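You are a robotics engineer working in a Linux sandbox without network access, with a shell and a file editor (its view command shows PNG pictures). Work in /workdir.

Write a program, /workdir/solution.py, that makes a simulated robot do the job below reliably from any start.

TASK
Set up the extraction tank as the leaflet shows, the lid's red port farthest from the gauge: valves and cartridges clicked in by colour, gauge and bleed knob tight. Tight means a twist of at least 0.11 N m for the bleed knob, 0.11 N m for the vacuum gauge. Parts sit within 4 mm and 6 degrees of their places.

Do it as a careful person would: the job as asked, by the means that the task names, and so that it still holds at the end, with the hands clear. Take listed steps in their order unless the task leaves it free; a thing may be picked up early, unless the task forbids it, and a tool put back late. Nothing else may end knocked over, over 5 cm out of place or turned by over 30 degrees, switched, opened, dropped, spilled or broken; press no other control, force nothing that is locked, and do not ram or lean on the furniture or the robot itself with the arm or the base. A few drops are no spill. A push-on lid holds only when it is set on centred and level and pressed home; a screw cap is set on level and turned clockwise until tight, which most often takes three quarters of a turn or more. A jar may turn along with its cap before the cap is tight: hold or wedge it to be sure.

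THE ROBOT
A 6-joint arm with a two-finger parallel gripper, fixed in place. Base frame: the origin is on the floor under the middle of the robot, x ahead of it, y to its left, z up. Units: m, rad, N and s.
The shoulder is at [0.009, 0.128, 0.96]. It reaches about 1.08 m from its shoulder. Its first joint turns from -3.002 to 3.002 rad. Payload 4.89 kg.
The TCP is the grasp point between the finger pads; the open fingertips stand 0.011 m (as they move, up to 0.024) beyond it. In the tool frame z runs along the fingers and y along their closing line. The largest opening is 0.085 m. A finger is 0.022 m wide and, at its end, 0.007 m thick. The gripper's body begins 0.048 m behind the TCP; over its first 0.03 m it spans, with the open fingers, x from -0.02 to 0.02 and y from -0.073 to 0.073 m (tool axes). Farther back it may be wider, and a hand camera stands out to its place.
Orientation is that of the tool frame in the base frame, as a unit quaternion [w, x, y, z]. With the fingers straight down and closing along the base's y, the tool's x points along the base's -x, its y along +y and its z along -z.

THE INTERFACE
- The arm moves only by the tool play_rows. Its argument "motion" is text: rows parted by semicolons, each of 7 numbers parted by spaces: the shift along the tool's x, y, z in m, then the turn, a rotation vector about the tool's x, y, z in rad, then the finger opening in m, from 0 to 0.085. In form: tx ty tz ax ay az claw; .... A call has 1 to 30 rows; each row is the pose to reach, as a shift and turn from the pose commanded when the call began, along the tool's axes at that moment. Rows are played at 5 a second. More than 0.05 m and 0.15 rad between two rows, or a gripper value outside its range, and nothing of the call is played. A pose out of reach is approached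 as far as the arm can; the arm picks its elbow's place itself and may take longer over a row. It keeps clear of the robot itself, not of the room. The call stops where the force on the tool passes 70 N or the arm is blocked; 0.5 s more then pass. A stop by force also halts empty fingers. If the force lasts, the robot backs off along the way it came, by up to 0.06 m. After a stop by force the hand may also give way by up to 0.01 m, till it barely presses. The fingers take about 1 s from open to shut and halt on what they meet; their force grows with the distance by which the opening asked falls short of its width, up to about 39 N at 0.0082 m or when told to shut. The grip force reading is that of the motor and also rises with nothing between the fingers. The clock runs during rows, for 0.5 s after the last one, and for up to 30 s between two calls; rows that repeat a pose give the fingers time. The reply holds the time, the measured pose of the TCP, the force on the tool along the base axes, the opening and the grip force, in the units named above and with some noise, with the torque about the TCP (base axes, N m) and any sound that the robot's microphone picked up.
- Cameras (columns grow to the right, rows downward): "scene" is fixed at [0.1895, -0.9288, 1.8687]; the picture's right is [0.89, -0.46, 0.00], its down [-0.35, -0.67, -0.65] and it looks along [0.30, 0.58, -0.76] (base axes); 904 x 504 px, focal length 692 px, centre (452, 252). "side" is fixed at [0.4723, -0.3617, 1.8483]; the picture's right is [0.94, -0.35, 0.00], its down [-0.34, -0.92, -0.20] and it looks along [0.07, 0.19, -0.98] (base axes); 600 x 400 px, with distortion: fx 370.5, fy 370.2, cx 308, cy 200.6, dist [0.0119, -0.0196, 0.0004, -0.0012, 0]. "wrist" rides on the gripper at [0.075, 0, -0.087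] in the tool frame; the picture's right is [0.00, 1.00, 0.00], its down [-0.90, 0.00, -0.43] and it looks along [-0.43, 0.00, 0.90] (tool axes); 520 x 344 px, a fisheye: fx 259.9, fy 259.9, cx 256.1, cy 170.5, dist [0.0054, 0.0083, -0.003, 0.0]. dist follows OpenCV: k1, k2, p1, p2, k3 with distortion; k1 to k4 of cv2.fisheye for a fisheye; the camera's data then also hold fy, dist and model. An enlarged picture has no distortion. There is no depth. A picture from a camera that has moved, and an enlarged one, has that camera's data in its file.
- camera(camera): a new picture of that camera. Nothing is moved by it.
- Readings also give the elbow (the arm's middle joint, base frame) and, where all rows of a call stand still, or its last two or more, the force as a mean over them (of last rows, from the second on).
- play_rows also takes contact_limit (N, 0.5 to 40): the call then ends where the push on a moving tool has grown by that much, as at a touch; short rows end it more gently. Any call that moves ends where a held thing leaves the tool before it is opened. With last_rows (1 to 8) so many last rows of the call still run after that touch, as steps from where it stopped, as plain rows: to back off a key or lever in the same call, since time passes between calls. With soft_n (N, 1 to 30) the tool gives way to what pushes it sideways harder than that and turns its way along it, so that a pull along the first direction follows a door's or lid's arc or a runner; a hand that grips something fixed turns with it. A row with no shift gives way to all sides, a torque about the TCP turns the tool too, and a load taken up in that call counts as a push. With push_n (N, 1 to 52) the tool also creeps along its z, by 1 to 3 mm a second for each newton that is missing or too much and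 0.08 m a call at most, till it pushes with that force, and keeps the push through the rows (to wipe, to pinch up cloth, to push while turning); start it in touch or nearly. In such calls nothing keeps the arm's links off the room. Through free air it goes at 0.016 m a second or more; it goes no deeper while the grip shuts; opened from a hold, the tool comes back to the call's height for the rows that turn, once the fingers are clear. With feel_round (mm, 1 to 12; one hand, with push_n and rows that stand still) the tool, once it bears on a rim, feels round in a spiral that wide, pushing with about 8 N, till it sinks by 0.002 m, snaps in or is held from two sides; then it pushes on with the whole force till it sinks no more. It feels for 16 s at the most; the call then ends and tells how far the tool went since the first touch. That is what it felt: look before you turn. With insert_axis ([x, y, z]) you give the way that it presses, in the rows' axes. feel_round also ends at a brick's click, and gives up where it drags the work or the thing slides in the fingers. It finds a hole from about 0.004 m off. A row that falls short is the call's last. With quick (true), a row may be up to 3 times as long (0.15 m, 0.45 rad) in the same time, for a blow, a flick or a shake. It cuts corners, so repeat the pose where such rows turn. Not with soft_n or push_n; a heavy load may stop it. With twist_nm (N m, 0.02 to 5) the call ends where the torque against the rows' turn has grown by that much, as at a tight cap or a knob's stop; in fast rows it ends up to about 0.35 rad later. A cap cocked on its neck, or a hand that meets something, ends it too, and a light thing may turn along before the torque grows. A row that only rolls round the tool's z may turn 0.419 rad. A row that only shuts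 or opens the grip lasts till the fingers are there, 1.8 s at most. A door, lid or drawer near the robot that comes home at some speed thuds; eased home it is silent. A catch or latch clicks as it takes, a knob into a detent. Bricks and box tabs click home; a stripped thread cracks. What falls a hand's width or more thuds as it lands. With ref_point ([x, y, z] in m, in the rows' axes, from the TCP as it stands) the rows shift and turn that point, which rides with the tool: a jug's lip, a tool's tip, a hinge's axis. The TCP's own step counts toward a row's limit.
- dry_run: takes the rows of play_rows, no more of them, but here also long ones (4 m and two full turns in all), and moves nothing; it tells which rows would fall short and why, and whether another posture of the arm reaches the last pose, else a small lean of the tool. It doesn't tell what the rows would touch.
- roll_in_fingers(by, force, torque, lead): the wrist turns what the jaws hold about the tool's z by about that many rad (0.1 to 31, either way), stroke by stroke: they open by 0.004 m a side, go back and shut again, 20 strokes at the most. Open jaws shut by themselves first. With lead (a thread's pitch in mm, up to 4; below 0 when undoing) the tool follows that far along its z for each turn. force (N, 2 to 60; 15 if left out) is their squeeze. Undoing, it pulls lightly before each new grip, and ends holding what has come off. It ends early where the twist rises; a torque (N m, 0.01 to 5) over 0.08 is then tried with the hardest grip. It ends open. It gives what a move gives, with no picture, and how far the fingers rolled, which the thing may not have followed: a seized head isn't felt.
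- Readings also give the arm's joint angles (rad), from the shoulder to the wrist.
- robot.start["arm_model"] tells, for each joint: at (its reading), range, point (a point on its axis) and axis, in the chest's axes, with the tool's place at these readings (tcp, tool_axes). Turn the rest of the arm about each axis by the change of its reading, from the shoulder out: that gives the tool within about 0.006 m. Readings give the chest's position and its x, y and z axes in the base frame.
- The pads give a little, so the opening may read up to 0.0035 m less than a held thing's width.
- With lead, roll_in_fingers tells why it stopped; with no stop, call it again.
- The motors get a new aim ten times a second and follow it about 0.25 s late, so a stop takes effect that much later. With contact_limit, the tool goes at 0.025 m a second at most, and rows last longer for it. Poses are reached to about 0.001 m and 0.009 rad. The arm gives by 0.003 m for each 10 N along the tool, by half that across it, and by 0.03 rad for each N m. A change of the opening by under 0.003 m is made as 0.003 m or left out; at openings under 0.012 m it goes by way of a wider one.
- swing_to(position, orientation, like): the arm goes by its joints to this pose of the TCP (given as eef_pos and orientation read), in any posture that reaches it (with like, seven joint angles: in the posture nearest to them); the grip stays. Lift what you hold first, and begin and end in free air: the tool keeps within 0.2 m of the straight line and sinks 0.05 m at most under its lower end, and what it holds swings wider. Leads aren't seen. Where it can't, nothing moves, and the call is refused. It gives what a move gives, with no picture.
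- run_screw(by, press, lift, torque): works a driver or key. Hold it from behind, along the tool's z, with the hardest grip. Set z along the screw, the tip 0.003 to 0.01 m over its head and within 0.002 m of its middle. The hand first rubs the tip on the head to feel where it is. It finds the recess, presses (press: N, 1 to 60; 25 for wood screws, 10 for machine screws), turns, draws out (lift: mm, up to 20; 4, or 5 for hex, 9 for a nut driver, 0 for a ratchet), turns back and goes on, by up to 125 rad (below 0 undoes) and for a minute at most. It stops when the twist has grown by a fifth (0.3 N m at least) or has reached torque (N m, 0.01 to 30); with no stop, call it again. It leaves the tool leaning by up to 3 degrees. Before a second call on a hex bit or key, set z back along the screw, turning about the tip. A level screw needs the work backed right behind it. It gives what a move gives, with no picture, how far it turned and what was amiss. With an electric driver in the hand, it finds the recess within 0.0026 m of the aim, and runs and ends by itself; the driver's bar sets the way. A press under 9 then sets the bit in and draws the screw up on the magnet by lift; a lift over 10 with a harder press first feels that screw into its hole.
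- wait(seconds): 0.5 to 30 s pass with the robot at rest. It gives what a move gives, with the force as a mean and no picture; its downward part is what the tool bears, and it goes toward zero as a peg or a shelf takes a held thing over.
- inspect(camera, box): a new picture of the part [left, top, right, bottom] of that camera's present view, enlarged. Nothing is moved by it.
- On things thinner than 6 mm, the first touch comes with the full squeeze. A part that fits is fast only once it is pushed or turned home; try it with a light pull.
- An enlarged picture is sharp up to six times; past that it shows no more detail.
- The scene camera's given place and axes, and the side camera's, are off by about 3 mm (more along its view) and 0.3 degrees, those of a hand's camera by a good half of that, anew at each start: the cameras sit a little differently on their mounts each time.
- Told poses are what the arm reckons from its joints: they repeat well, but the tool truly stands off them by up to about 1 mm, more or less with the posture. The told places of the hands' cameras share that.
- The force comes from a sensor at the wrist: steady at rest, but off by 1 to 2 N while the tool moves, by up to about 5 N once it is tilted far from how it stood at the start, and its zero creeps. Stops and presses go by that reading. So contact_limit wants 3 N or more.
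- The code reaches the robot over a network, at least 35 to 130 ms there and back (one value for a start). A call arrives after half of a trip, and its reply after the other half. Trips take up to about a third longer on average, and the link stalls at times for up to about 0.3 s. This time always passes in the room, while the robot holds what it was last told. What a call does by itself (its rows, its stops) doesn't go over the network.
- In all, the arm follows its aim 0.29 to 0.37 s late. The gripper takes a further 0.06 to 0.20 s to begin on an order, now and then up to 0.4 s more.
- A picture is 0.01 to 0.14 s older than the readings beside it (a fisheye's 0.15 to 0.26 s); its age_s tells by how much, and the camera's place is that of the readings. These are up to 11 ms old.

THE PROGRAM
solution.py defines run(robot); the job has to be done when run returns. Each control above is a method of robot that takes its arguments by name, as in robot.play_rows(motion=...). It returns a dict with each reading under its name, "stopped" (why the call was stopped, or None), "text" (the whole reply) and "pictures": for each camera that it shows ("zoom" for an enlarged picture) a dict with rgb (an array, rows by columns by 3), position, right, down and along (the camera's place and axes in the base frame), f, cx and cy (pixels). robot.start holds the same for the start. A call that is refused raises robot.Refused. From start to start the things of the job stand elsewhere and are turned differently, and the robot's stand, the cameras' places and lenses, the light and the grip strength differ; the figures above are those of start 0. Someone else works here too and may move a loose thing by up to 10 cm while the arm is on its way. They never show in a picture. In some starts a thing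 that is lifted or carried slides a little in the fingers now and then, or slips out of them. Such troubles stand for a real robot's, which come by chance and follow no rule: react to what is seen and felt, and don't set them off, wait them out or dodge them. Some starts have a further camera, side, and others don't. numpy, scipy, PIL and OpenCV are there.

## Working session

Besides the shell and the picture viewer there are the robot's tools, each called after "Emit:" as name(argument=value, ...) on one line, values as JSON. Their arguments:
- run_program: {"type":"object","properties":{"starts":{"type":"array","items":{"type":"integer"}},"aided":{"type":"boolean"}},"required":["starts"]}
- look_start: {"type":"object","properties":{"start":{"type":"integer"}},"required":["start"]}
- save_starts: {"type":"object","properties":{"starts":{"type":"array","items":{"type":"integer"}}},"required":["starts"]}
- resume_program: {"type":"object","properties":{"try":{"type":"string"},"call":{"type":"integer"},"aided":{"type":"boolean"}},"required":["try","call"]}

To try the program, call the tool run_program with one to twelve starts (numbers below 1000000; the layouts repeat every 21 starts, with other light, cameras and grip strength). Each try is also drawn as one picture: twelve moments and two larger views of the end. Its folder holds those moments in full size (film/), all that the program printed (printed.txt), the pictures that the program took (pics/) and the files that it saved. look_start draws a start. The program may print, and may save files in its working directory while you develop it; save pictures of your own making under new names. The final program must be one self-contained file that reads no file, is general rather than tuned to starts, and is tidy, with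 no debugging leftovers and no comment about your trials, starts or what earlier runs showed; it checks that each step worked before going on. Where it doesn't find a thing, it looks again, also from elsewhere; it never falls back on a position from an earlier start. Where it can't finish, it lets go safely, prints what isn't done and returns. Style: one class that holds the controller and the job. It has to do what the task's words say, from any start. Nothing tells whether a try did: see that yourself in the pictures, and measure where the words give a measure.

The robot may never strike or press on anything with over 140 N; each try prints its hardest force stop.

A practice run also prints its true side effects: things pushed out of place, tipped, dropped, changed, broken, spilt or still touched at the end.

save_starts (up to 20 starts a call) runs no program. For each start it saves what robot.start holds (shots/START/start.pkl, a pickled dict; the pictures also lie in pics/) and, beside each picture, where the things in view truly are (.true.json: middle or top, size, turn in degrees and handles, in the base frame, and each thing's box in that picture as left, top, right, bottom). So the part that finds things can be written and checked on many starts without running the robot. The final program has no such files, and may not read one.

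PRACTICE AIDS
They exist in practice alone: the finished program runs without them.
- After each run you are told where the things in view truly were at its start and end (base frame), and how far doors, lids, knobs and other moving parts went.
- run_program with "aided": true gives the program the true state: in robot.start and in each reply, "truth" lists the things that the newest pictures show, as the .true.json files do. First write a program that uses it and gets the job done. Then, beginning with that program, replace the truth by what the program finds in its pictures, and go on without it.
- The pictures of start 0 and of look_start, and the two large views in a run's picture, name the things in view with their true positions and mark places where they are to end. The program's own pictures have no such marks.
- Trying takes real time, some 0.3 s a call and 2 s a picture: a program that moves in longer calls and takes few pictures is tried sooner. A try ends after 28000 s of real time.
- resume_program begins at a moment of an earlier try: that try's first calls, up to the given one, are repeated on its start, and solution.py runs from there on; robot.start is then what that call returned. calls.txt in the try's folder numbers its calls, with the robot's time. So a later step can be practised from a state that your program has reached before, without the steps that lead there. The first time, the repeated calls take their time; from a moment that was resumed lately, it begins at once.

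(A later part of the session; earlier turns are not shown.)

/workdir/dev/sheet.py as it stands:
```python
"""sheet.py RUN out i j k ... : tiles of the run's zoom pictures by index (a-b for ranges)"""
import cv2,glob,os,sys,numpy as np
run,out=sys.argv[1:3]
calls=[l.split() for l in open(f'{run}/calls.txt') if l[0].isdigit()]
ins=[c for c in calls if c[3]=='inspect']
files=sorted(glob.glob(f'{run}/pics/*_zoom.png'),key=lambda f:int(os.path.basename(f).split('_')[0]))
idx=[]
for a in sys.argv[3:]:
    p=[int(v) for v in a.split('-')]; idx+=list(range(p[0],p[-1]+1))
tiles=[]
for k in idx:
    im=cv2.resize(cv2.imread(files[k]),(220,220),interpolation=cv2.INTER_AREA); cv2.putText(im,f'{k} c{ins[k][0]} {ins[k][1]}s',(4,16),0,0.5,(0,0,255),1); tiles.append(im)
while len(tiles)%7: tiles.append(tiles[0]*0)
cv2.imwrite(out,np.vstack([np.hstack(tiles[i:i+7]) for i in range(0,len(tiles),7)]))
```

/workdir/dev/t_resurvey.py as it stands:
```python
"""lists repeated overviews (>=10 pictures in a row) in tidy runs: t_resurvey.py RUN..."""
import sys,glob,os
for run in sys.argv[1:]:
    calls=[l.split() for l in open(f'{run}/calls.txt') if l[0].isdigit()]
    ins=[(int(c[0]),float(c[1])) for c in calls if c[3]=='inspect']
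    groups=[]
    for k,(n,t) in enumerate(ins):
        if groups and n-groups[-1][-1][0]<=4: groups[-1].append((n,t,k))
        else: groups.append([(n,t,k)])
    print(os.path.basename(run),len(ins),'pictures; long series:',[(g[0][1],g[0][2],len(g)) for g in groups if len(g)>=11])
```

View /workdir/runs/038_start123/film.png

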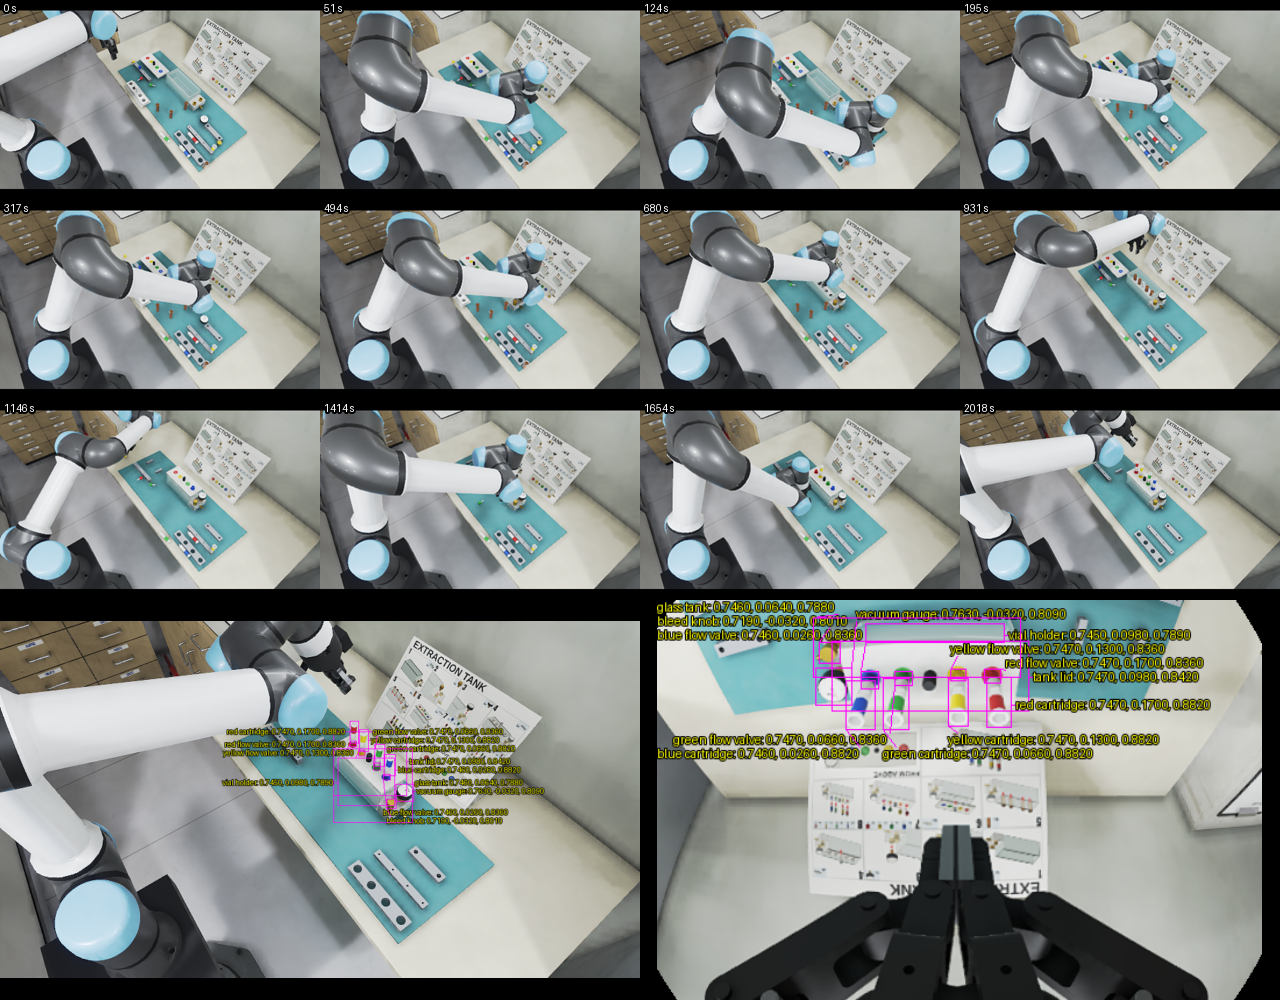

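```bash
cd /workdir && python3 dev/sheet.py runs/038_start123 /tmp/s1.png 66-107 && python3 dev/sheet.py runs/038_start122 /tmp/s2.png 0-48
```

```text
(no output)
```

View /tmp/s1.png

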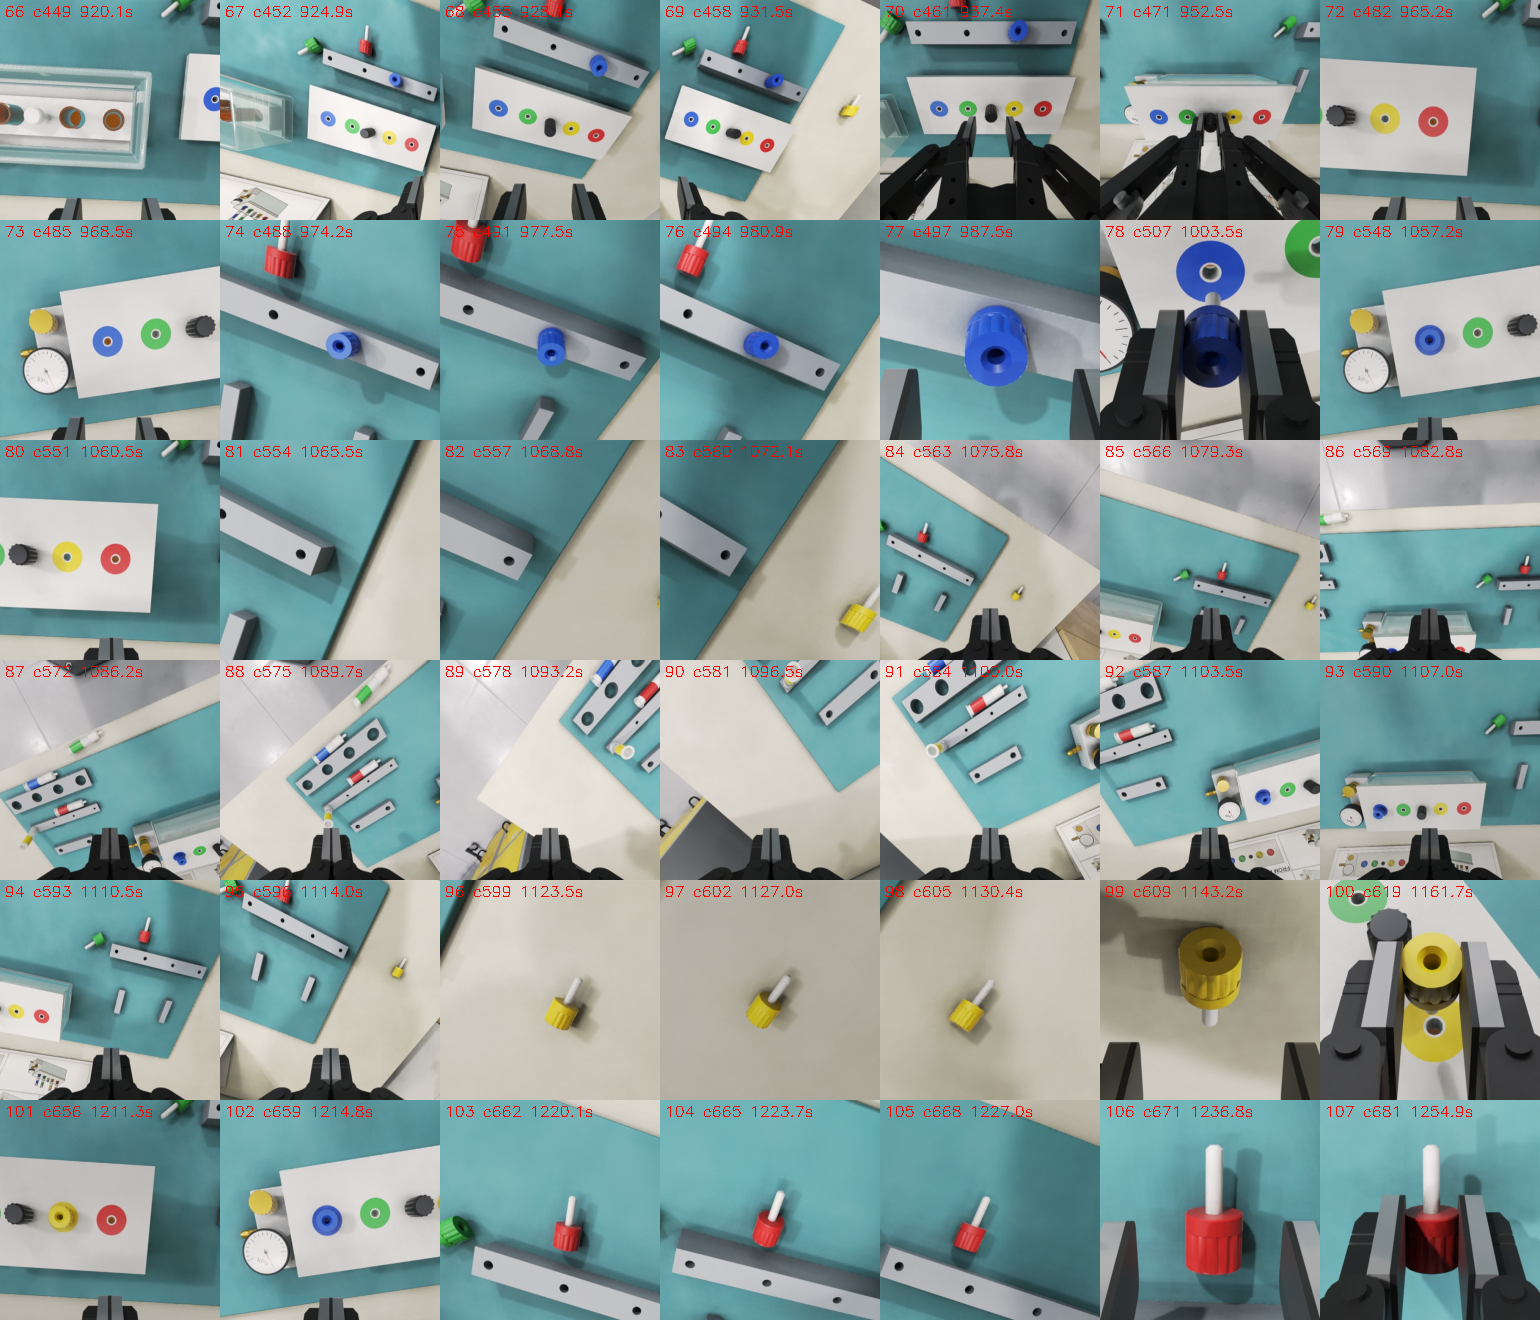

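View /tmp/s2.png

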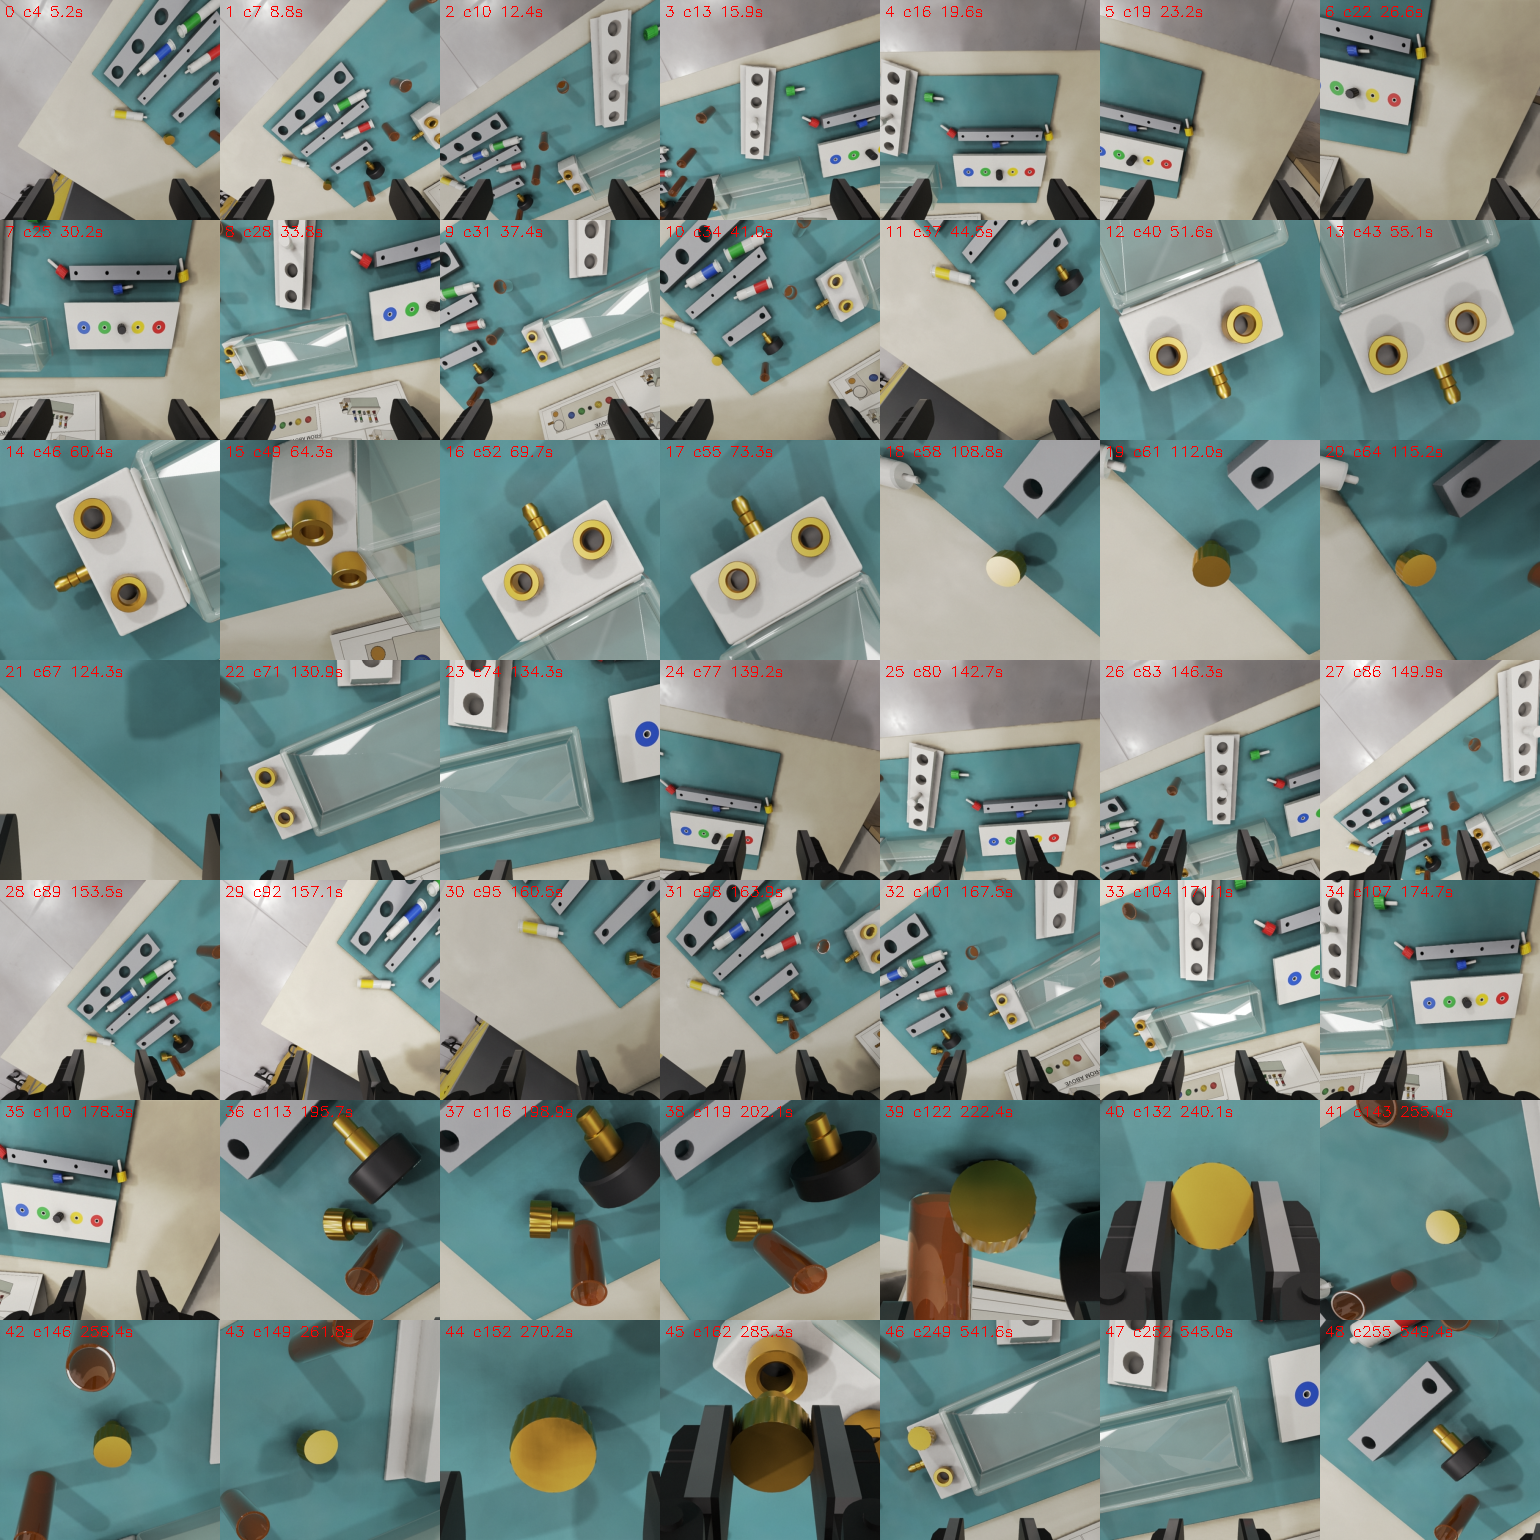

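```bash
cd /workdir && cmp solution.py dev/final_v2.py && du -sh runs | tail -1 && df -h /workdir | tail -1
```

```text
7.6G	runs
/dev/vda        252G  9.7G   72G  12% /
```

Emit:
run_program(starts=[104,105,106,107,108,109,110,111,112,113])

```text
start 104: the program ran to its end; ended at 2017 s after 1165 calls; force stops 1, the hardest at 70 N; side effects: none; picture: runs/039_start104/film.png
truly, at the start (base frame, m): vial holder middle [0.581, 0.553, 0.781], turned 99.0 degrees; collecting vial middle [0.781, -0.116, 0.776], turned 113.0 degrees; collecting vial middle [0.624, 0.089, 0.776], turned -137.0 degrees; collecting vial middle [0.579, 0.124, 0.776], turned -129.0 degrees; collecting vial middle [0.629, -0.238, 0.75], turned -179.0 degrees; tank lid middle [0.767, 0.45, 0.776], turned -90.0 degrees; red flow valve middle [0.588, 0.419, 0.756], turned 52.0 degrees; red cartridge middle [0.641, -0.02, 0.757], turned -2.0 degrees; yellow flow valve middle [0.677, 0.528, 0.768], turned -90.0 degrees; yellow cartridge middle [0.689, -0.215, 0.754], turned -26.0 degrees; green flow valve middle [0.643, 0.326, 0.756], turned 116.0 degrees; green cartridge middle [0.702, 0.011, 0.757], turned -125.0 degrees; blue flow valve middle [0.677, 0.476, 0.768], turned -90.0 degrees; blue cartridge middle [0.667, -0.114, 0.788], turned -90.0 degrees; bleed knob middle [0.773, -0.197, 0.761], turned 24.0 degrees; vacuum gauge middle [0.725, -0.08, 0.769], turned 69.0 degrees
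truly, at the end (base frame, m): vial holder middle [0.794, 0.201, 0.789], turned 90.0 degrees; collecting vial middle [0.795, 0.168, 0.787], turned 173.0 degrees; collecting vial middle [0.795, 0.273, 0.787], turned -61.0 degrees; collecting vial middle [0.794, 0.233, 0.787], turned -84.0 degrees; collecting vial middle [0.794, 0.129, 0.787], turned -92.0 degrees; tank lid middle [0.794, 0.202, 0.842], turned -90.0 degrees; red flow valve middle [0.794, 0.274, 0.836], turned -163.0 degrees; red cartridge middle [0.794, 0.274, 0.882], turned 168.0 degrees; yellow flow valve middle [0.794, 0.234, 0.836], turned -44.0 degrees; yellow cartridge middle [0.794, 0.234, 0.882], turned 143.0 degrees; green flow valve middle [0.794, 0.17, 0.836], turned -88.0 degrees; green cartridge middle [0.794, 0.17, 0.882], turned -168.0 degrees; blue flow valve middle [0.793, 0.13, 0.836], turned -119.0 degrees; blue cartridge middle [0.793, 0.13, 0.882], turned -61.0 degrees; bleed knob middle [0.766, 0.071, 0.801], turned 9.0 degrees; vacuum gauge middle [0.81, 0.07, 0.809], turned 32.0 degrees
The tank is set up.

start 105: the program ran to its end; ended at 2063 s after 1186 calls; force stops 1, the hardest at 70 N; side effects: none; picture: runs/039_start105/film.png
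truly, at the start (base frame, m): vial holder middle [0.582, 0.186, 0.781], turned -97.0 degrees; collecting vial middle [0.724, -0.32, 0.776], turned 90.0 degrees; collecting vial middle [0.616, -0.221, 0.776], turned 28.0 degrees; collecting vial middle [0.687, -0.315, 0.776], turned -139.0 degrees; collecting vial middle [0.565, -0.505, 0.776], turned 5.0 degrees; tank lid middle [0.767, 0.1, 0.776], turned -90.0 degrees; red flow valve middle [0.648, 0.058, 0.756], turned -120.0 degrees; red cartridge middle [0.701, -0.423, 0.757], turned 73.0 degrees; yellow flow valve middle [0.706, 0.166, 0.756], turned 77.0 degrees; yellow cartridge middle [0.691, -0.544, 0.757], turned -172.0 degrees; green flow valve middle [0.634, -0.006, 0.756], turned 4.0 degrees; green cartridge middle [0.718, -0.357, 0.757], turned 105.0 degrees; blue flow valve middle [0.677, 0.126, 0.768], turned -90.0 degrees; blue cartridge middle [0.667, -0.464, 0.788], turned -90.0 degrees; bleed knob middle [0.742, -0.586, 0.753], turned 163.0 degrees; vacuum gauge middle [0.774, -0.428, 0.769], turned -36.0 degrees
truly, at the end (base frame, m): vial holder middle [0.792, -0.149, 0.789], turned -89.0 degrees; collecting vial middle [0.792, -0.077, 0.787], turned 46.0 degrees; collecting vial middle [0.793, -0.18, 0.787], turned 14.0 degrees; collecting vial middle [0.792, -0.221, 0.787], turned -154.0 degrees; tank lid middle [0.793, -0.147, 0.842], turned -90.0 degrees; red flow valve middle [0.793, -0.075, 0.836], turned 112.0 degrees; red cartridge middle [0.793, -0.075, 0.882], turned 176.0 degrees; yellow flow valve middle [0.793, -0.115, 0.836], turned 162.0 degrees; yellow cartridge middle [0.793, -0.115, 0.882], turned 168.0 degrees; green flow valve middle [0.792, -0.179, 0.836], turned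 -53.0 degrees; green cartridge middle [0.792, -0.179, 0.882], turned 151.0 degrees; blue flow valve middle [0.792, -0.219, 0.836], turned -120.0 degrees; blue cartridge middle [0.792, -0.219, 0.882], turned -91.0 degrees; bleed knob middle [0.767, -0.279, 0.801], turned 166.0 degrees; vacuum gauge middle [0.811, -0.279, 0.809], turned -63.0 degrees; glass tank middle [0.793, -0.183, 0.788], turned -90.0 degrees
The tank is set up.

start 106: the program ran to its end; ended at 1939 s after 1119 calls; force stops 0; side effects: none; picture: runs/039_start106/film.png
truly, at the start (base frame, m): vial holder middle [0.652, 0.395, 0.781], turned -90.0 degrees; collecting vial middle [0.65, 0.201, 0.776], turned -93.0 degrees; collecting vial middle [0.649, 0.035, 0.776], turned 99.0 degrees; collecting vial middle [0.615, 0.145, 0.776], turned 172.0 degrees; collecting vial middle [0.728, -0.001, 0.776], turned -78.0 degrees; tank lid middle [0.9, 0.438, 0.768], turned 90.0 degrees; red flow valve middle [0.727, 0.374, 0.768], turned -90.0 degrees; red cartridge middle [0.617, -0.128, 0.757], turned -89.0 degrees; yellow flow valve middle [0.746, 0.493, 0.756], turned 113.0 degrees; yellow cartridge middle [0.748, -0.295, 0.749], turned -90.0 degrees; green flow valve middle [0.76, 0.265, 0.756], turned 78.0 degrees; green cartridge middle [0.67, -0.035, 0.757], turned -44.0 degrees; blue flow valve middle [0.78, 0.442, 0.756], turned 93.0 degrees; blue cartridge middle [0.74, -0.142, 0.757], turned 99.0 degrees; bleed knob middle [0.822, -0.19, 0.761], turned -21.0 degrees; vacuum gauge middle [0.822, -0.103, 0.769], turned -176.0 degrees
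truly, at the end (base frame, m): vial holder middle [0.842, 0.15, 0.789], turned -90.0 degrees; collecting vial middle [0.842, 0.118, 0.787], turned -139.0 degrees; collecting vial middle [0.842, 0.183, 0.787], turned 158.0 degrees; collecting vial middle [0.842, 0.079, 0.787], turned 96.0 degrees; collecting vial middle [0.843, 0.222, 0.787], turned 10.0 degrees; tank lid middle [0.843, 0.151, 0.842], turned -91.0 degrees; red flow valve middle [0.844, 0.223, 0.836], turned -106.0 degrees; red cartridge middle [0.844, 0.223, 0.882], turned -171.0 degrees; yellow flow valve middle [0.843, 0.183, 0.836], turned 132.0 degrees; yellow cartridge middle [0.843, 0.183, 0.882], turned 168.0 degrees; green flow valve middle [0.843, 0.119, 0.836], turned -128.0 degrees; green cartridge middle [0.843, 0.119, 0.882], turned -165.0 degrees; blue flow valve middle [0.842, 0.079, 0.836], turned -128.0 degrees; blue cartridge middle [0.842, 0.079, 0.882], turned -168.0 degrees; bleed knob middle [0.815, 0.021, 0.801], turned -86.0 degrees; vacuum gauge middle [0.859, 0.021, 0.809], turned 140.0 degrees
The tank is set up.

start 107: the program ran to its end; ended at 2189 s after 1250 calls; force stops 0; side effects: none; picture: runs/039_start107/film.png
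truly, at the start (base frame, m): vial holder middle [0.602, 0.195, 0.781], turned -90.0 degrees; collecting vial middle [0.646, -0.232, 0.776], turned 125.0 degrees; collecting vial middle [0.799, -0.352, 0.776], turned -108.0 degrees; collecting vial middle [0.71, -0.226, 0.776], turned -146.0 degrees; collecting vial middle [0.847, -0.324, 0.776], turned 126.0 degrees; tank lid middle [0.767, 0.2, 0.776], turned -90.0 degrees; red flow valve middle [0.677, 0.174, 0.768], turned -90.0 degrees; red cartridge middle [0.667, -0.312, 0.788], turned -90.0 degrees; yellow flow valve middle [0.677, 0.278, 0.768], turned -90.0 degrees; yellow cartridge middle [0.695, -0.4, 0.757], turned -110.0 degrees; green flow valve middle [0.675, 0.089, 0.756], turned 158.0 degrees; green cartridge middle [0.624, -0.165, 0.757], turned -110.0 degrees; blue flow valve middle [0.677, 0.226, 0.768], turned -90.0 degrees; blue cartridge middle [0.632, -0.375, 0.757], turned 90.0 degrees; bleed knob middle [0.747, -0.39, 0.764], turned -90.0 degrees; vacuum gauge middle [0.747, -0.31, 0.772], turned -90.0 degrees
truly, at the end (base frame, m): vial holder middle [0.793, -0.048, 0.789], turned -92.0 degrees; collecting vial middle [0.795, 0.024, 0.787], turned 78.0 degrees; collecting vial middle [0.791, -0.08, 0.787], turned -122.0 degrees; collecting vial middle [0.794, -0.016, 0.787], turned -170.0 degrees; collecting vial middle [0.791, -0.12, 0.787], turned 81.0 degrees; tank lid middle [0.794, -0.046, 0.842], turned -90.0 degrees; red flow valve middle [0.795, 0.026, 0.836], turned -105.0 degrees; red cartridge middle [0.795, 0.026, 0.882], turned -45.0 degrees; yellow flow valve middle [0.794, -0.014, 0.836], turned -151.0 degrees; yellow cartridge middle [0.795, -0.014, 0.882], turned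 -168.0 degrees; green flow valve middle [0.794, -0.078, 0.836], turned -54.0 degrees; green cartridge middle [0.794, -0.078, 0.882], turned -168.0 degrees; blue flow valve middle [0.794, -0.118, 0.836], turned -123.0 degrees; blue cartridge middle [0.794, -0.118, 0.882], turned 169.0 degrees; bleed knob middle [0.766, -0.177, 0.801], turned -179.0 degrees; vacuum gauge middle [0.81, -0.177, 0.809], turned -114.0 degrees
The tank is set up.

start 108: the program ran to its end; ended at 1707 s after 1017 calls; force stops 0; side effects: none; picture: runs/039_start108/film.png
truly, at the start (base frame, m): vial holder middle [0.552, 0.295, 0.781], turned -90.0 degrees; collecting vial middle [0.529, 0.063, 0.776], turned 176.0 degrees; collecting vial middle [0.654, -0.147, 0.776], turned 101.0 degrees; collecting vial middle [0.577, -0.328, 0.776], turned -132.0 degrees; collecting vial middle [0.651, -0.235, 0.776], turned 2.0 degrees; tank lid middle [0.717, 0.3, 0.776], turned -90.0 degrees; red flow valve middle [0.627, 0.274, 0.768], turned -90.0 degrees; red cartridge middle [0.517, -0.151, 0.756], turned -19.0 degrees; yellow flow valve middle [0.627, 0.378, 0.768], turned -90.0 degrees; yellow cartridge middle [0.617, -0.316, 0.788], turned -90.0 degrees; green flow valve middle [0.546, 0.155, 0.756], turned 77.0 degrees; green cartridge middle [0.536, -0.097, 0.757], turned 59.0 degrees; blue flow valve middle [0.627, 0.326, 0.768], turned -90.0 degrees; blue cartridge middle [0.636, -0.245, 0.764], turned -168.0 degrees; bleed knob middle [0.697, -0.29, 0.764], turned -90.0 degrees; vacuum gauge middle [0.713, -0.183, 0.769], turned 176.0 degrees
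truly, at the end (base frame, m): vial holder middle [0.742, 0.051, 0.789], turned -90.0 degrees; collecting vial middle [0.742, -0.021, 0.787], turned 131.0 degrees; collecting vial middle [0.742, 0.083, 0.787], turned 89.0 degrees; collecting vial middle [0.742, 0.019, 0.787], turned -161.0 degrees; collecting vial middle [0.742, 0.124, 0.787], turned -43.0 degrees; tank lid middle [0.743, 0.052, 0.842], turned -90.0 degrees; red flow valve middle [0.743, 0.124, 0.836], turned -115.0 degrees; red cartridge middle [0.743, 0.124, 0.882], turned 146.0 degrees; yellow flow valve middle [0.743, 0.084, 0.836], turned -151.0 degrees; yellow cartridge middle [0.743, 0.084, 0.882], turned -45.0 degrees; green flow valve middle [0.743, 0.02, 0.836], turned -36.0 degrees; green cartridge middle [0.743, 0.02, 0.882], turned 169.0 degrees; blue flow valve middle [0.743, -0.02, 0.836], turned -120.0 degrees; blue cartridge middle [0.743, -0.02, 0.882], turned 35.0 degrees; bleed knob middle [0.716, -0.079, 0.801], turned -102.0 degrees; vacuum gauge middle [0.76, -0.079, 0.809], turned 149.0 degrees
The tank is set up.

start 109: the program ran to its end; ended at 2507 s after 1433 calls; force stops 0; side effects: none; picture: runs/039_start109/film.png
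truly, at the start (base frame, m): vial holder middle [0.602, 0.295, 0.781], turned -90.0 degrees; collecting vial middle [0.573, -0.071, 0.776], turned -176.0 degrees; collecting vial middle [0.628, -0.073, 0.776], turned -47.0 degrees; collecting vial middle [0.708, -0.074, 0.776], turned -31.0 degrees; collecting vial middle [0.748, -0.151, 0.776], turned -66.0 degrees; tank lid middle [0.767, 0.3, 0.776], turned -90.0 degrees; red flow valve middle [0.677, 0.274, 0.768], turned -90.0 degrees; red cartridge middle [0.634, -0.243, 0.757], turned 86.0 degrees; yellow flow valve middle [0.677, 0.378, 0.768], turned -90.0 degrees; yellow cartridge middle [0.667, -0.316, 0.788], turned -90.0 degrees; green flow valve middle [0.682, 0.143, 0.756], turned -56.0 degrees; green cartridge middle [0.644, -0.136, 0.757], turned -8.0 degrees; blue flow valve middle [0.704, 0.34, 0.756], turned 46.0 degrees; blue cartridge middle [0.549, -0.272, 0.752], turned -126.0 degrees; bleed knob middle [0.698, -0.392, 0.753], turned 143.0 degrees; vacuum gauge middle [0.747, -0.21, 0.772], turned -90.0 degrees
truly, at the end (base frame, m): vial holder middle [0.796, 0.05, 0.789], turned -90.0 degrees; collecting vial middle [0.796, 0.017, 0.787], turned 170.0 degrees; collecting vial middle [0.796, 0.082, 0.787], turned -77.0 degrees; collecting vial middle [0.796, 0.122, 0.787], turned 45.0 degrees; collecting vial middle [0.796, -0.022, 0.787], turned -116.0 degrees; tank lid middle [0.793, 0.053, 0.842], turned -90.0 degrees; red flow valve middle [0.794, 0.125, 0.836], turned -105.0 degrees; red cartridge middle [0.794, 0.125, 0.882], turned 168.0 degrees; yellow flow valve middle [0.793, 0.085, 0.836], turned -151.0 degrees; yellow cartridge middle [0.793, 0.085, 0.882], turned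 -45.0 degrees; green flow valve middle [0.793, 0.021, 0.836], turned -129.0 degrees; green cartridge middle [0.793, 0.021, 0.882], turned -168.0 degrees; blue flow valve middle [0.793, -0.019, 0.836], turned 174.0 degrees; blue cartridge middle [0.793, -0.019, 0.882], turned -157.0 degrees; bleed knob middle [0.767, -0.079, 0.801], turned -121.0 degrees; vacuum gauge middle [0.811, -0.079, 0.809], turned -117.0 degrees
The tank is set up.

start 110: the program ran to its end; ended at 2020 s after 1149 calls; force stops 1, the hardest at 70 N; side effects: none; picture: runs/039_start110/film.png
truly, at the start (base frame, m): vial holder middle [0.652, 0.295, 0.781], turned -90.0 degrees; collecting vial middle [0.647, 0.038, 0.776], turned 30.0 degrees; collecting vial middle [0.644, -0.099, 0.776], turned 166.0 degrees; collecting vial middle [0.633, -0.008, 0.776], turned -25.0 degrees; collecting vial middle [0.86, -0.251, 0.776], turned 153.0 degrees; tank lid middle [0.817, 0.3, 0.776], turned -90.0 degrees; red flow valve middle [0.717, 0.191, 0.756], turned -21.0 degrees; red cartridge middle [0.615, -0.22, 0.757], turned -91.0 degrees; yellow flow valve middle [0.703, 0.375, 0.756], turned 93.0 degrees; yellow cartridge middle [0.745, -0.382, 0.749], turned -72.0 degrees; green flow valve middle [0.666, 0.168, 0.756], turned -11.0 degrees; green cartridge middle [0.777, -0.144, 0.757], turned 92.0 degrees; blue flow valve middle [0.727, 0.326, 0.768], turned -90.0 degrees; blue cartridge middle [0.686, -0.28, 0.757], turned 86.0 degrees; bleed knob middle [0.823, -0.326, 0.761], turned 43.0 degrees; vacuum gauge middle [0.797, -0.21, 0.772], turned -90.0 degrees
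truly, at the end (base frame, m): vial holder middle [0.843, 0.05, 0.789], turned -90.0 degrees; collecting vial middle [0.842, 0.017, 0.787], turned 0.0 degrees; collecting vial middle [0.843, -0.023, 0.787], turned 121.0 degrees; collecting vial middle [0.842, 0.122, 0.787], turned -85.0 degrees; collecting vial middle [0.843, 0.082, 0.787], turned 136.0 degrees; tank lid middle [0.844, 0.051, 0.842], turned -90.0 degrees; red flow valve middle [0.844, 0.123, 0.836], turned 158.0 degrees; red cartridge middle [0.844, 0.123, 0.882], turned 162.0 degrees; yellow flow valve middle [0.844, 0.083, 0.836], turned 53.0 degrees; yellow cartridge middle [0.844, 0.083, 0.882], turned -169.0 degrees; green flow valve middle [0.843, 0.019, 0.836], turned -53.0 degrees; green cartridge middle [0.843, 0.019, 0.882], turned 155.0 degrees; blue flow valve middle [0.843, -0.021, 0.836], turned -122.0 degrees; blue cartridge middle [0.843, -0.021, 0.882], turned -177.0 degrees; bleed knob middle [0.816, -0.08, 0.801], turned 26.0 degrees; vacuum gauge middle [0.86, -0.08, 0.809], turned -113.0 degrees
The tank is set up.

start 111: the program ran to its end; ended at 1972 s after 1151 calls; force stops 0; side effects: none; picture: runs/039_start111/film.png
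truly, at the start (base frame, m): vial holder middle [0.589, 0.571, 0.78], turned -111.0 degrees; collecting vial middle [0.563, 0.028, 0.776], turned -15.0 degrees; collecting vial middle [0.629, 0.255, 0.776], turned 6.0 degrees; collecting vial middle [0.711, -0.005, 0.776], turned 99.0 degrees; collecting vial middle [0.596, 0.087, 0.776], turned 2.0 degrees; tank lid middle [0.767, 0.45, 0.776], turned -90.0 degrees; red flow valve middle [0.712, 0.396, 0.756], turned 31.0 degrees; red cartridge middle [0.633, -0.046, 0.757], turned 171.0 degrees; yellow flow valve middle [0.699, 0.564, 0.757], turned 8.0 degrees; yellow cartridge middle [0.682, -0.189, 0.757], turned 110.0 degrees; green flow valve middle [0.684, 0.338, 0.756], turned 0.0 degrees; green cartridge middle [0.667, 0.072, 0.757], turned 82.0 degrees; blue flow valve middle [0.677, 0.476, 0.768], turned -90.0 degrees; blue cartridge middle [0.702, -0.113, 0.757], turned -50.0 degrees; bleed knob middle [0.747, -0.14, 0.764], turned -90.0 degrees; vacuum gauge middle [0.747, -0.06, 0.772], turned -90.0 degrees
truly, at the end (base frame, m): vial holder middle [0.794, 0.203, 0.789], turned -91.0 degrees; collecting vial middle [0.794, 0.171, 0.787], turned 44.0 degrees; collecting vial middle [0.795, 0.235, 0.787], turned 35.0 degrees; collecting vial middle [0.795, 0.275, 0.787], turned 172.0 degrees; collecting vial middle [0.794, 0.131, 0.787], turned 81.0 degrees; tank lid middle [0.796, 0.205, 0.842], turned -91.0 degrees; red flow valve middle [0.796, 0.277, 0.836], turned -130.0 degrees; red cartridge middle [0.796, 0.277, 0.882], turned 169.0 degrees; yellow flow valve middle [0.796, 0.237, 0.836], turned 127.0 degrees; yellow cartridge middle [0.796, 0.237, 0.882], turned -102.0 degrees; green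 flow valve middle [0.795, 0.173, 0.836], turned -95.0 degrees; green cartridge middle [0.795, 0.173, 0.882], turned -30.0 degrees; blue flow valve middle [0.795, 0.133, 0.836], turned -109.0 degrees; blue cartridge middle [0.795, 0.134, 0.882], turned -170.0 degrees; bleed knob middle [0.767, 0.074, 0.801], turned -103.0 degrees; vacuum gauge middle [0.811, 0.074, 0.809], turned -136.0 degrees
The tank is set up.

start 112: the program ran to its end; ended at 2037 s after 1227 calls; force stops 0; side effects: none; picture: runs/039_start112/film.png
truly, at the start (base frame, m): vial holder middle [0.652, 0.395, 0.781], turned -90.0 degrees; collecting vial middle [0.621, -0.027, 0.776], turned 10.0 degrees; collecting vial middle [0.751, -0.09, 0.776], turned -94.0 degrees; collecting vial middle [0.728, -0.022, 0.776], turned 56.0 degrees; collecting vial middle [0.697, 0.035, 0.776], turned 145.0 degrees; tank lid middle [0.817, 0.4, 0.776], turned -90.0 degrees; red flow valve middle [0.727, 0.374, 0.768], turned -90.0 degrees; red cartridge middle [0.604, -0.113, 0.758], turned -121.0 degrees; yellow flow valve middle [0.727, 0.478, 0.768], turned -90.0 degrees; yellow cartridge middle [0.75, -0.231, 0.757], turned -86.0 degrees; green flow valve middle [0.703, 0.275, 0.756], turned -116.0 degrees; green cartridge middle [0.688, -0.036, 0.757], turned -149.0 degrees; blue flow valve middle [0.695, 0.422, 0.756], turned 169.0 degrees; blue cartridge middle [0.746, -0.142, 0.757], turned -137.0 degrees; bleed knob middle [0.791, -0.303, 0.753], turned -67.0 degrees; vacuum gauge middle [0.797, -0.11, 0.772], turned -90.0 degrees
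truly, at the end (base frame, m): vial holder middle [0.844, 0.15, 0.789], turned -90.0 degrees; collecting vial middle [0.845, 0.222, 0.787], turned 85.0 degrees; collecting vial middle [0.844, 0.117, 0.787], turned -123.0 degrees; collecting vial middle [0.844, 0.078, 0.787], turned -4.0 degrees; collecting vial middle [0.844, 0.181, 0.787], turned -154.0 degrees; tank lid middle [0.845, 0.152, 0.842], turned -90.0 degrees; red flow valve middle [0.845, 0.224, 0.836], turned -104.0 degrees; red cartridge middle [0.845, 0.224, 0.882], turned -96.0 degrees; yellow flow valve middle [0.845, 0.184, 0.836], turned -76.0 degrees; yellow cartridge middle [0.845, 0.184, 0.882], turned -162.0 degrees; green flow valve middle [0.845, 0.12, 0.836], turned -52.0 degrees; green cartridge middle [0.846, 0.12, 0.882], turned -176.0 degrees; blue flow valve middle [0.845, 0.08, 0.836], turned 127.0 degrees; blue cartridge middle [0.845, 0.08, 0.882], turned -67.0 degrees; bleed knob middle [0.818, 0.02, 0.801], turned 13.0 degrees; vacuum gauge middle [0.862, 0.02, 0.809], turned -135.0 degrees
The tank is set up.

start 113: the program ran to its end; ended at 2045 s after 1201 calls; force stops 0; side effects: none; picture: runs/039_start113/film.png
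truly, at the start (base frame, m): vial holder middle [0.651, 0.249, 0.781], turned 83.0 degrees; collecting vial middle [0.891, -0.174, 0.776], turned 24.0 degrees; collecting vial middle [0.77, -0.02, 0.776], turned 91.0 degrees; collecting vial middle [0.6, -0.003, 0.768], turned 163.0 degrees; collecting vial middle [0.613, -0.293, 0.776], turned 27.0 degrees; tank lid middle [0.817, 0.35, 0.776], turned -90.0 degrees; red flow valve middle [0.727, 0.324, 0.768], turned -90.0 degrees; red cartridge middle [0.717, -0.162, 0.788], turned -90.0 degrees; yellow flow valve middle [0.727, 0.428, 0.768], turned -90.0 degrees; yellow cartridge middle [0.746, -0.256, 0.757], turned -91.0 degrees; green flow valve middle [0.738, 0.253, 0.756], turned 152.0 degrees; green cartridge middle [0.714, -0.01, 0.757], turned 42.0 degrees; blue flow valve middle [0.727, 0.376, 0.768], turned -90.0 degrees; blue cartridge middle [0.717, -0.214, 0.788], turned -90.0 degrees; bleed knob middle [0.797, -0.24, 0.764], turned -90.0 degrees; vacuum gauge middle [0.823, -0.181, 0.769], turned -29.0 degrees
truly, at the end (base frame, m): vial holder middle [0.844, 0.1, 0.789], turned 90.0 degrees; collecting vial middle [0.845, 0.028, 0.787], turned -33.0 degrees; collecting vial middle [0.844, 0.068, 0.787], turned 152.0 degrees; collecting vial middle [0.843, 0.172, 0.787], turned -106.0 degrees; collecting vial middle [0.844, 0.132, 0.787], turned 29.0 degrees; tank lid middle [0.843, 0.1, 0.842], turned -90.0 degrees; red flow valve middle [0.844, 0.172, 0.836], turned -105.0 degrees; red cartridge middle [0.844, 0.172, 0.882], turned -61.0 degrees; yellow flow valve middle [0.844, 0.132, 0.836], turned -163.0 degrees; yellow cartridge middle [0.844, 0.132, 0.882], turned -170.0 degrees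; green flow valve middle [0.843, 0.068, 0.836], turned 173.0 degrees; green cartridge middle [0.844, 0.067, 0.882], turned 168.0 degrees; blue flow valve middle [0.843, 0.028, 0.836], turned -166.0 degrees; blue cartridge middle [0.843, 0.028, 0.882], turned -57.0 degrees; bleed knob middle [0.817, -0.03, 0.801], turned -147.0 degrees; vacuum gauge middle [0.861, -0.03, 0.809], turned -70.0 degrees
The tank is set up.
```

```bash
cd /workdir; python3 dev/t_resurvey.py runs/039_start*; python3 dev/sheet.py runs/039_start109 /tmp/s1.png 18-73; python3 dev/sheet.py runs/039_start105 /tmp/s2.png 62-82
```

```text
039_start104 154 pictures; long series: [(5.1, 0, 22)]
039_start105 160 pictures; long series: [(4.6, 0, 22)]
039_start106 147 pictures; long series: [(5.0, 0, 22)]
039_start107 176 pictures; long series: [(4.3, 0, 22), (255.8, 33, 18)]
039_start108 132 pictures; long series: [(4.8, 0, 22)]
039_start109 230 pictures; long series: [(4.6, 0, 22), (146.7, 22, 18), (323.7, 45, 18), (1080.0, 88, 18), (1179.6, 106, 18)]
039_start110 152 pictures; long series: [(4.3, 0, 22)]
039_start111 155 pictures; long series: [(4.6, 0, 22)]
039_start112 157 pictures; long series: [(4.4, 0, 22)]
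039_start113 165 pictures; long series: [(5.1, 0, 22), (147.4, 22, 18)]
```

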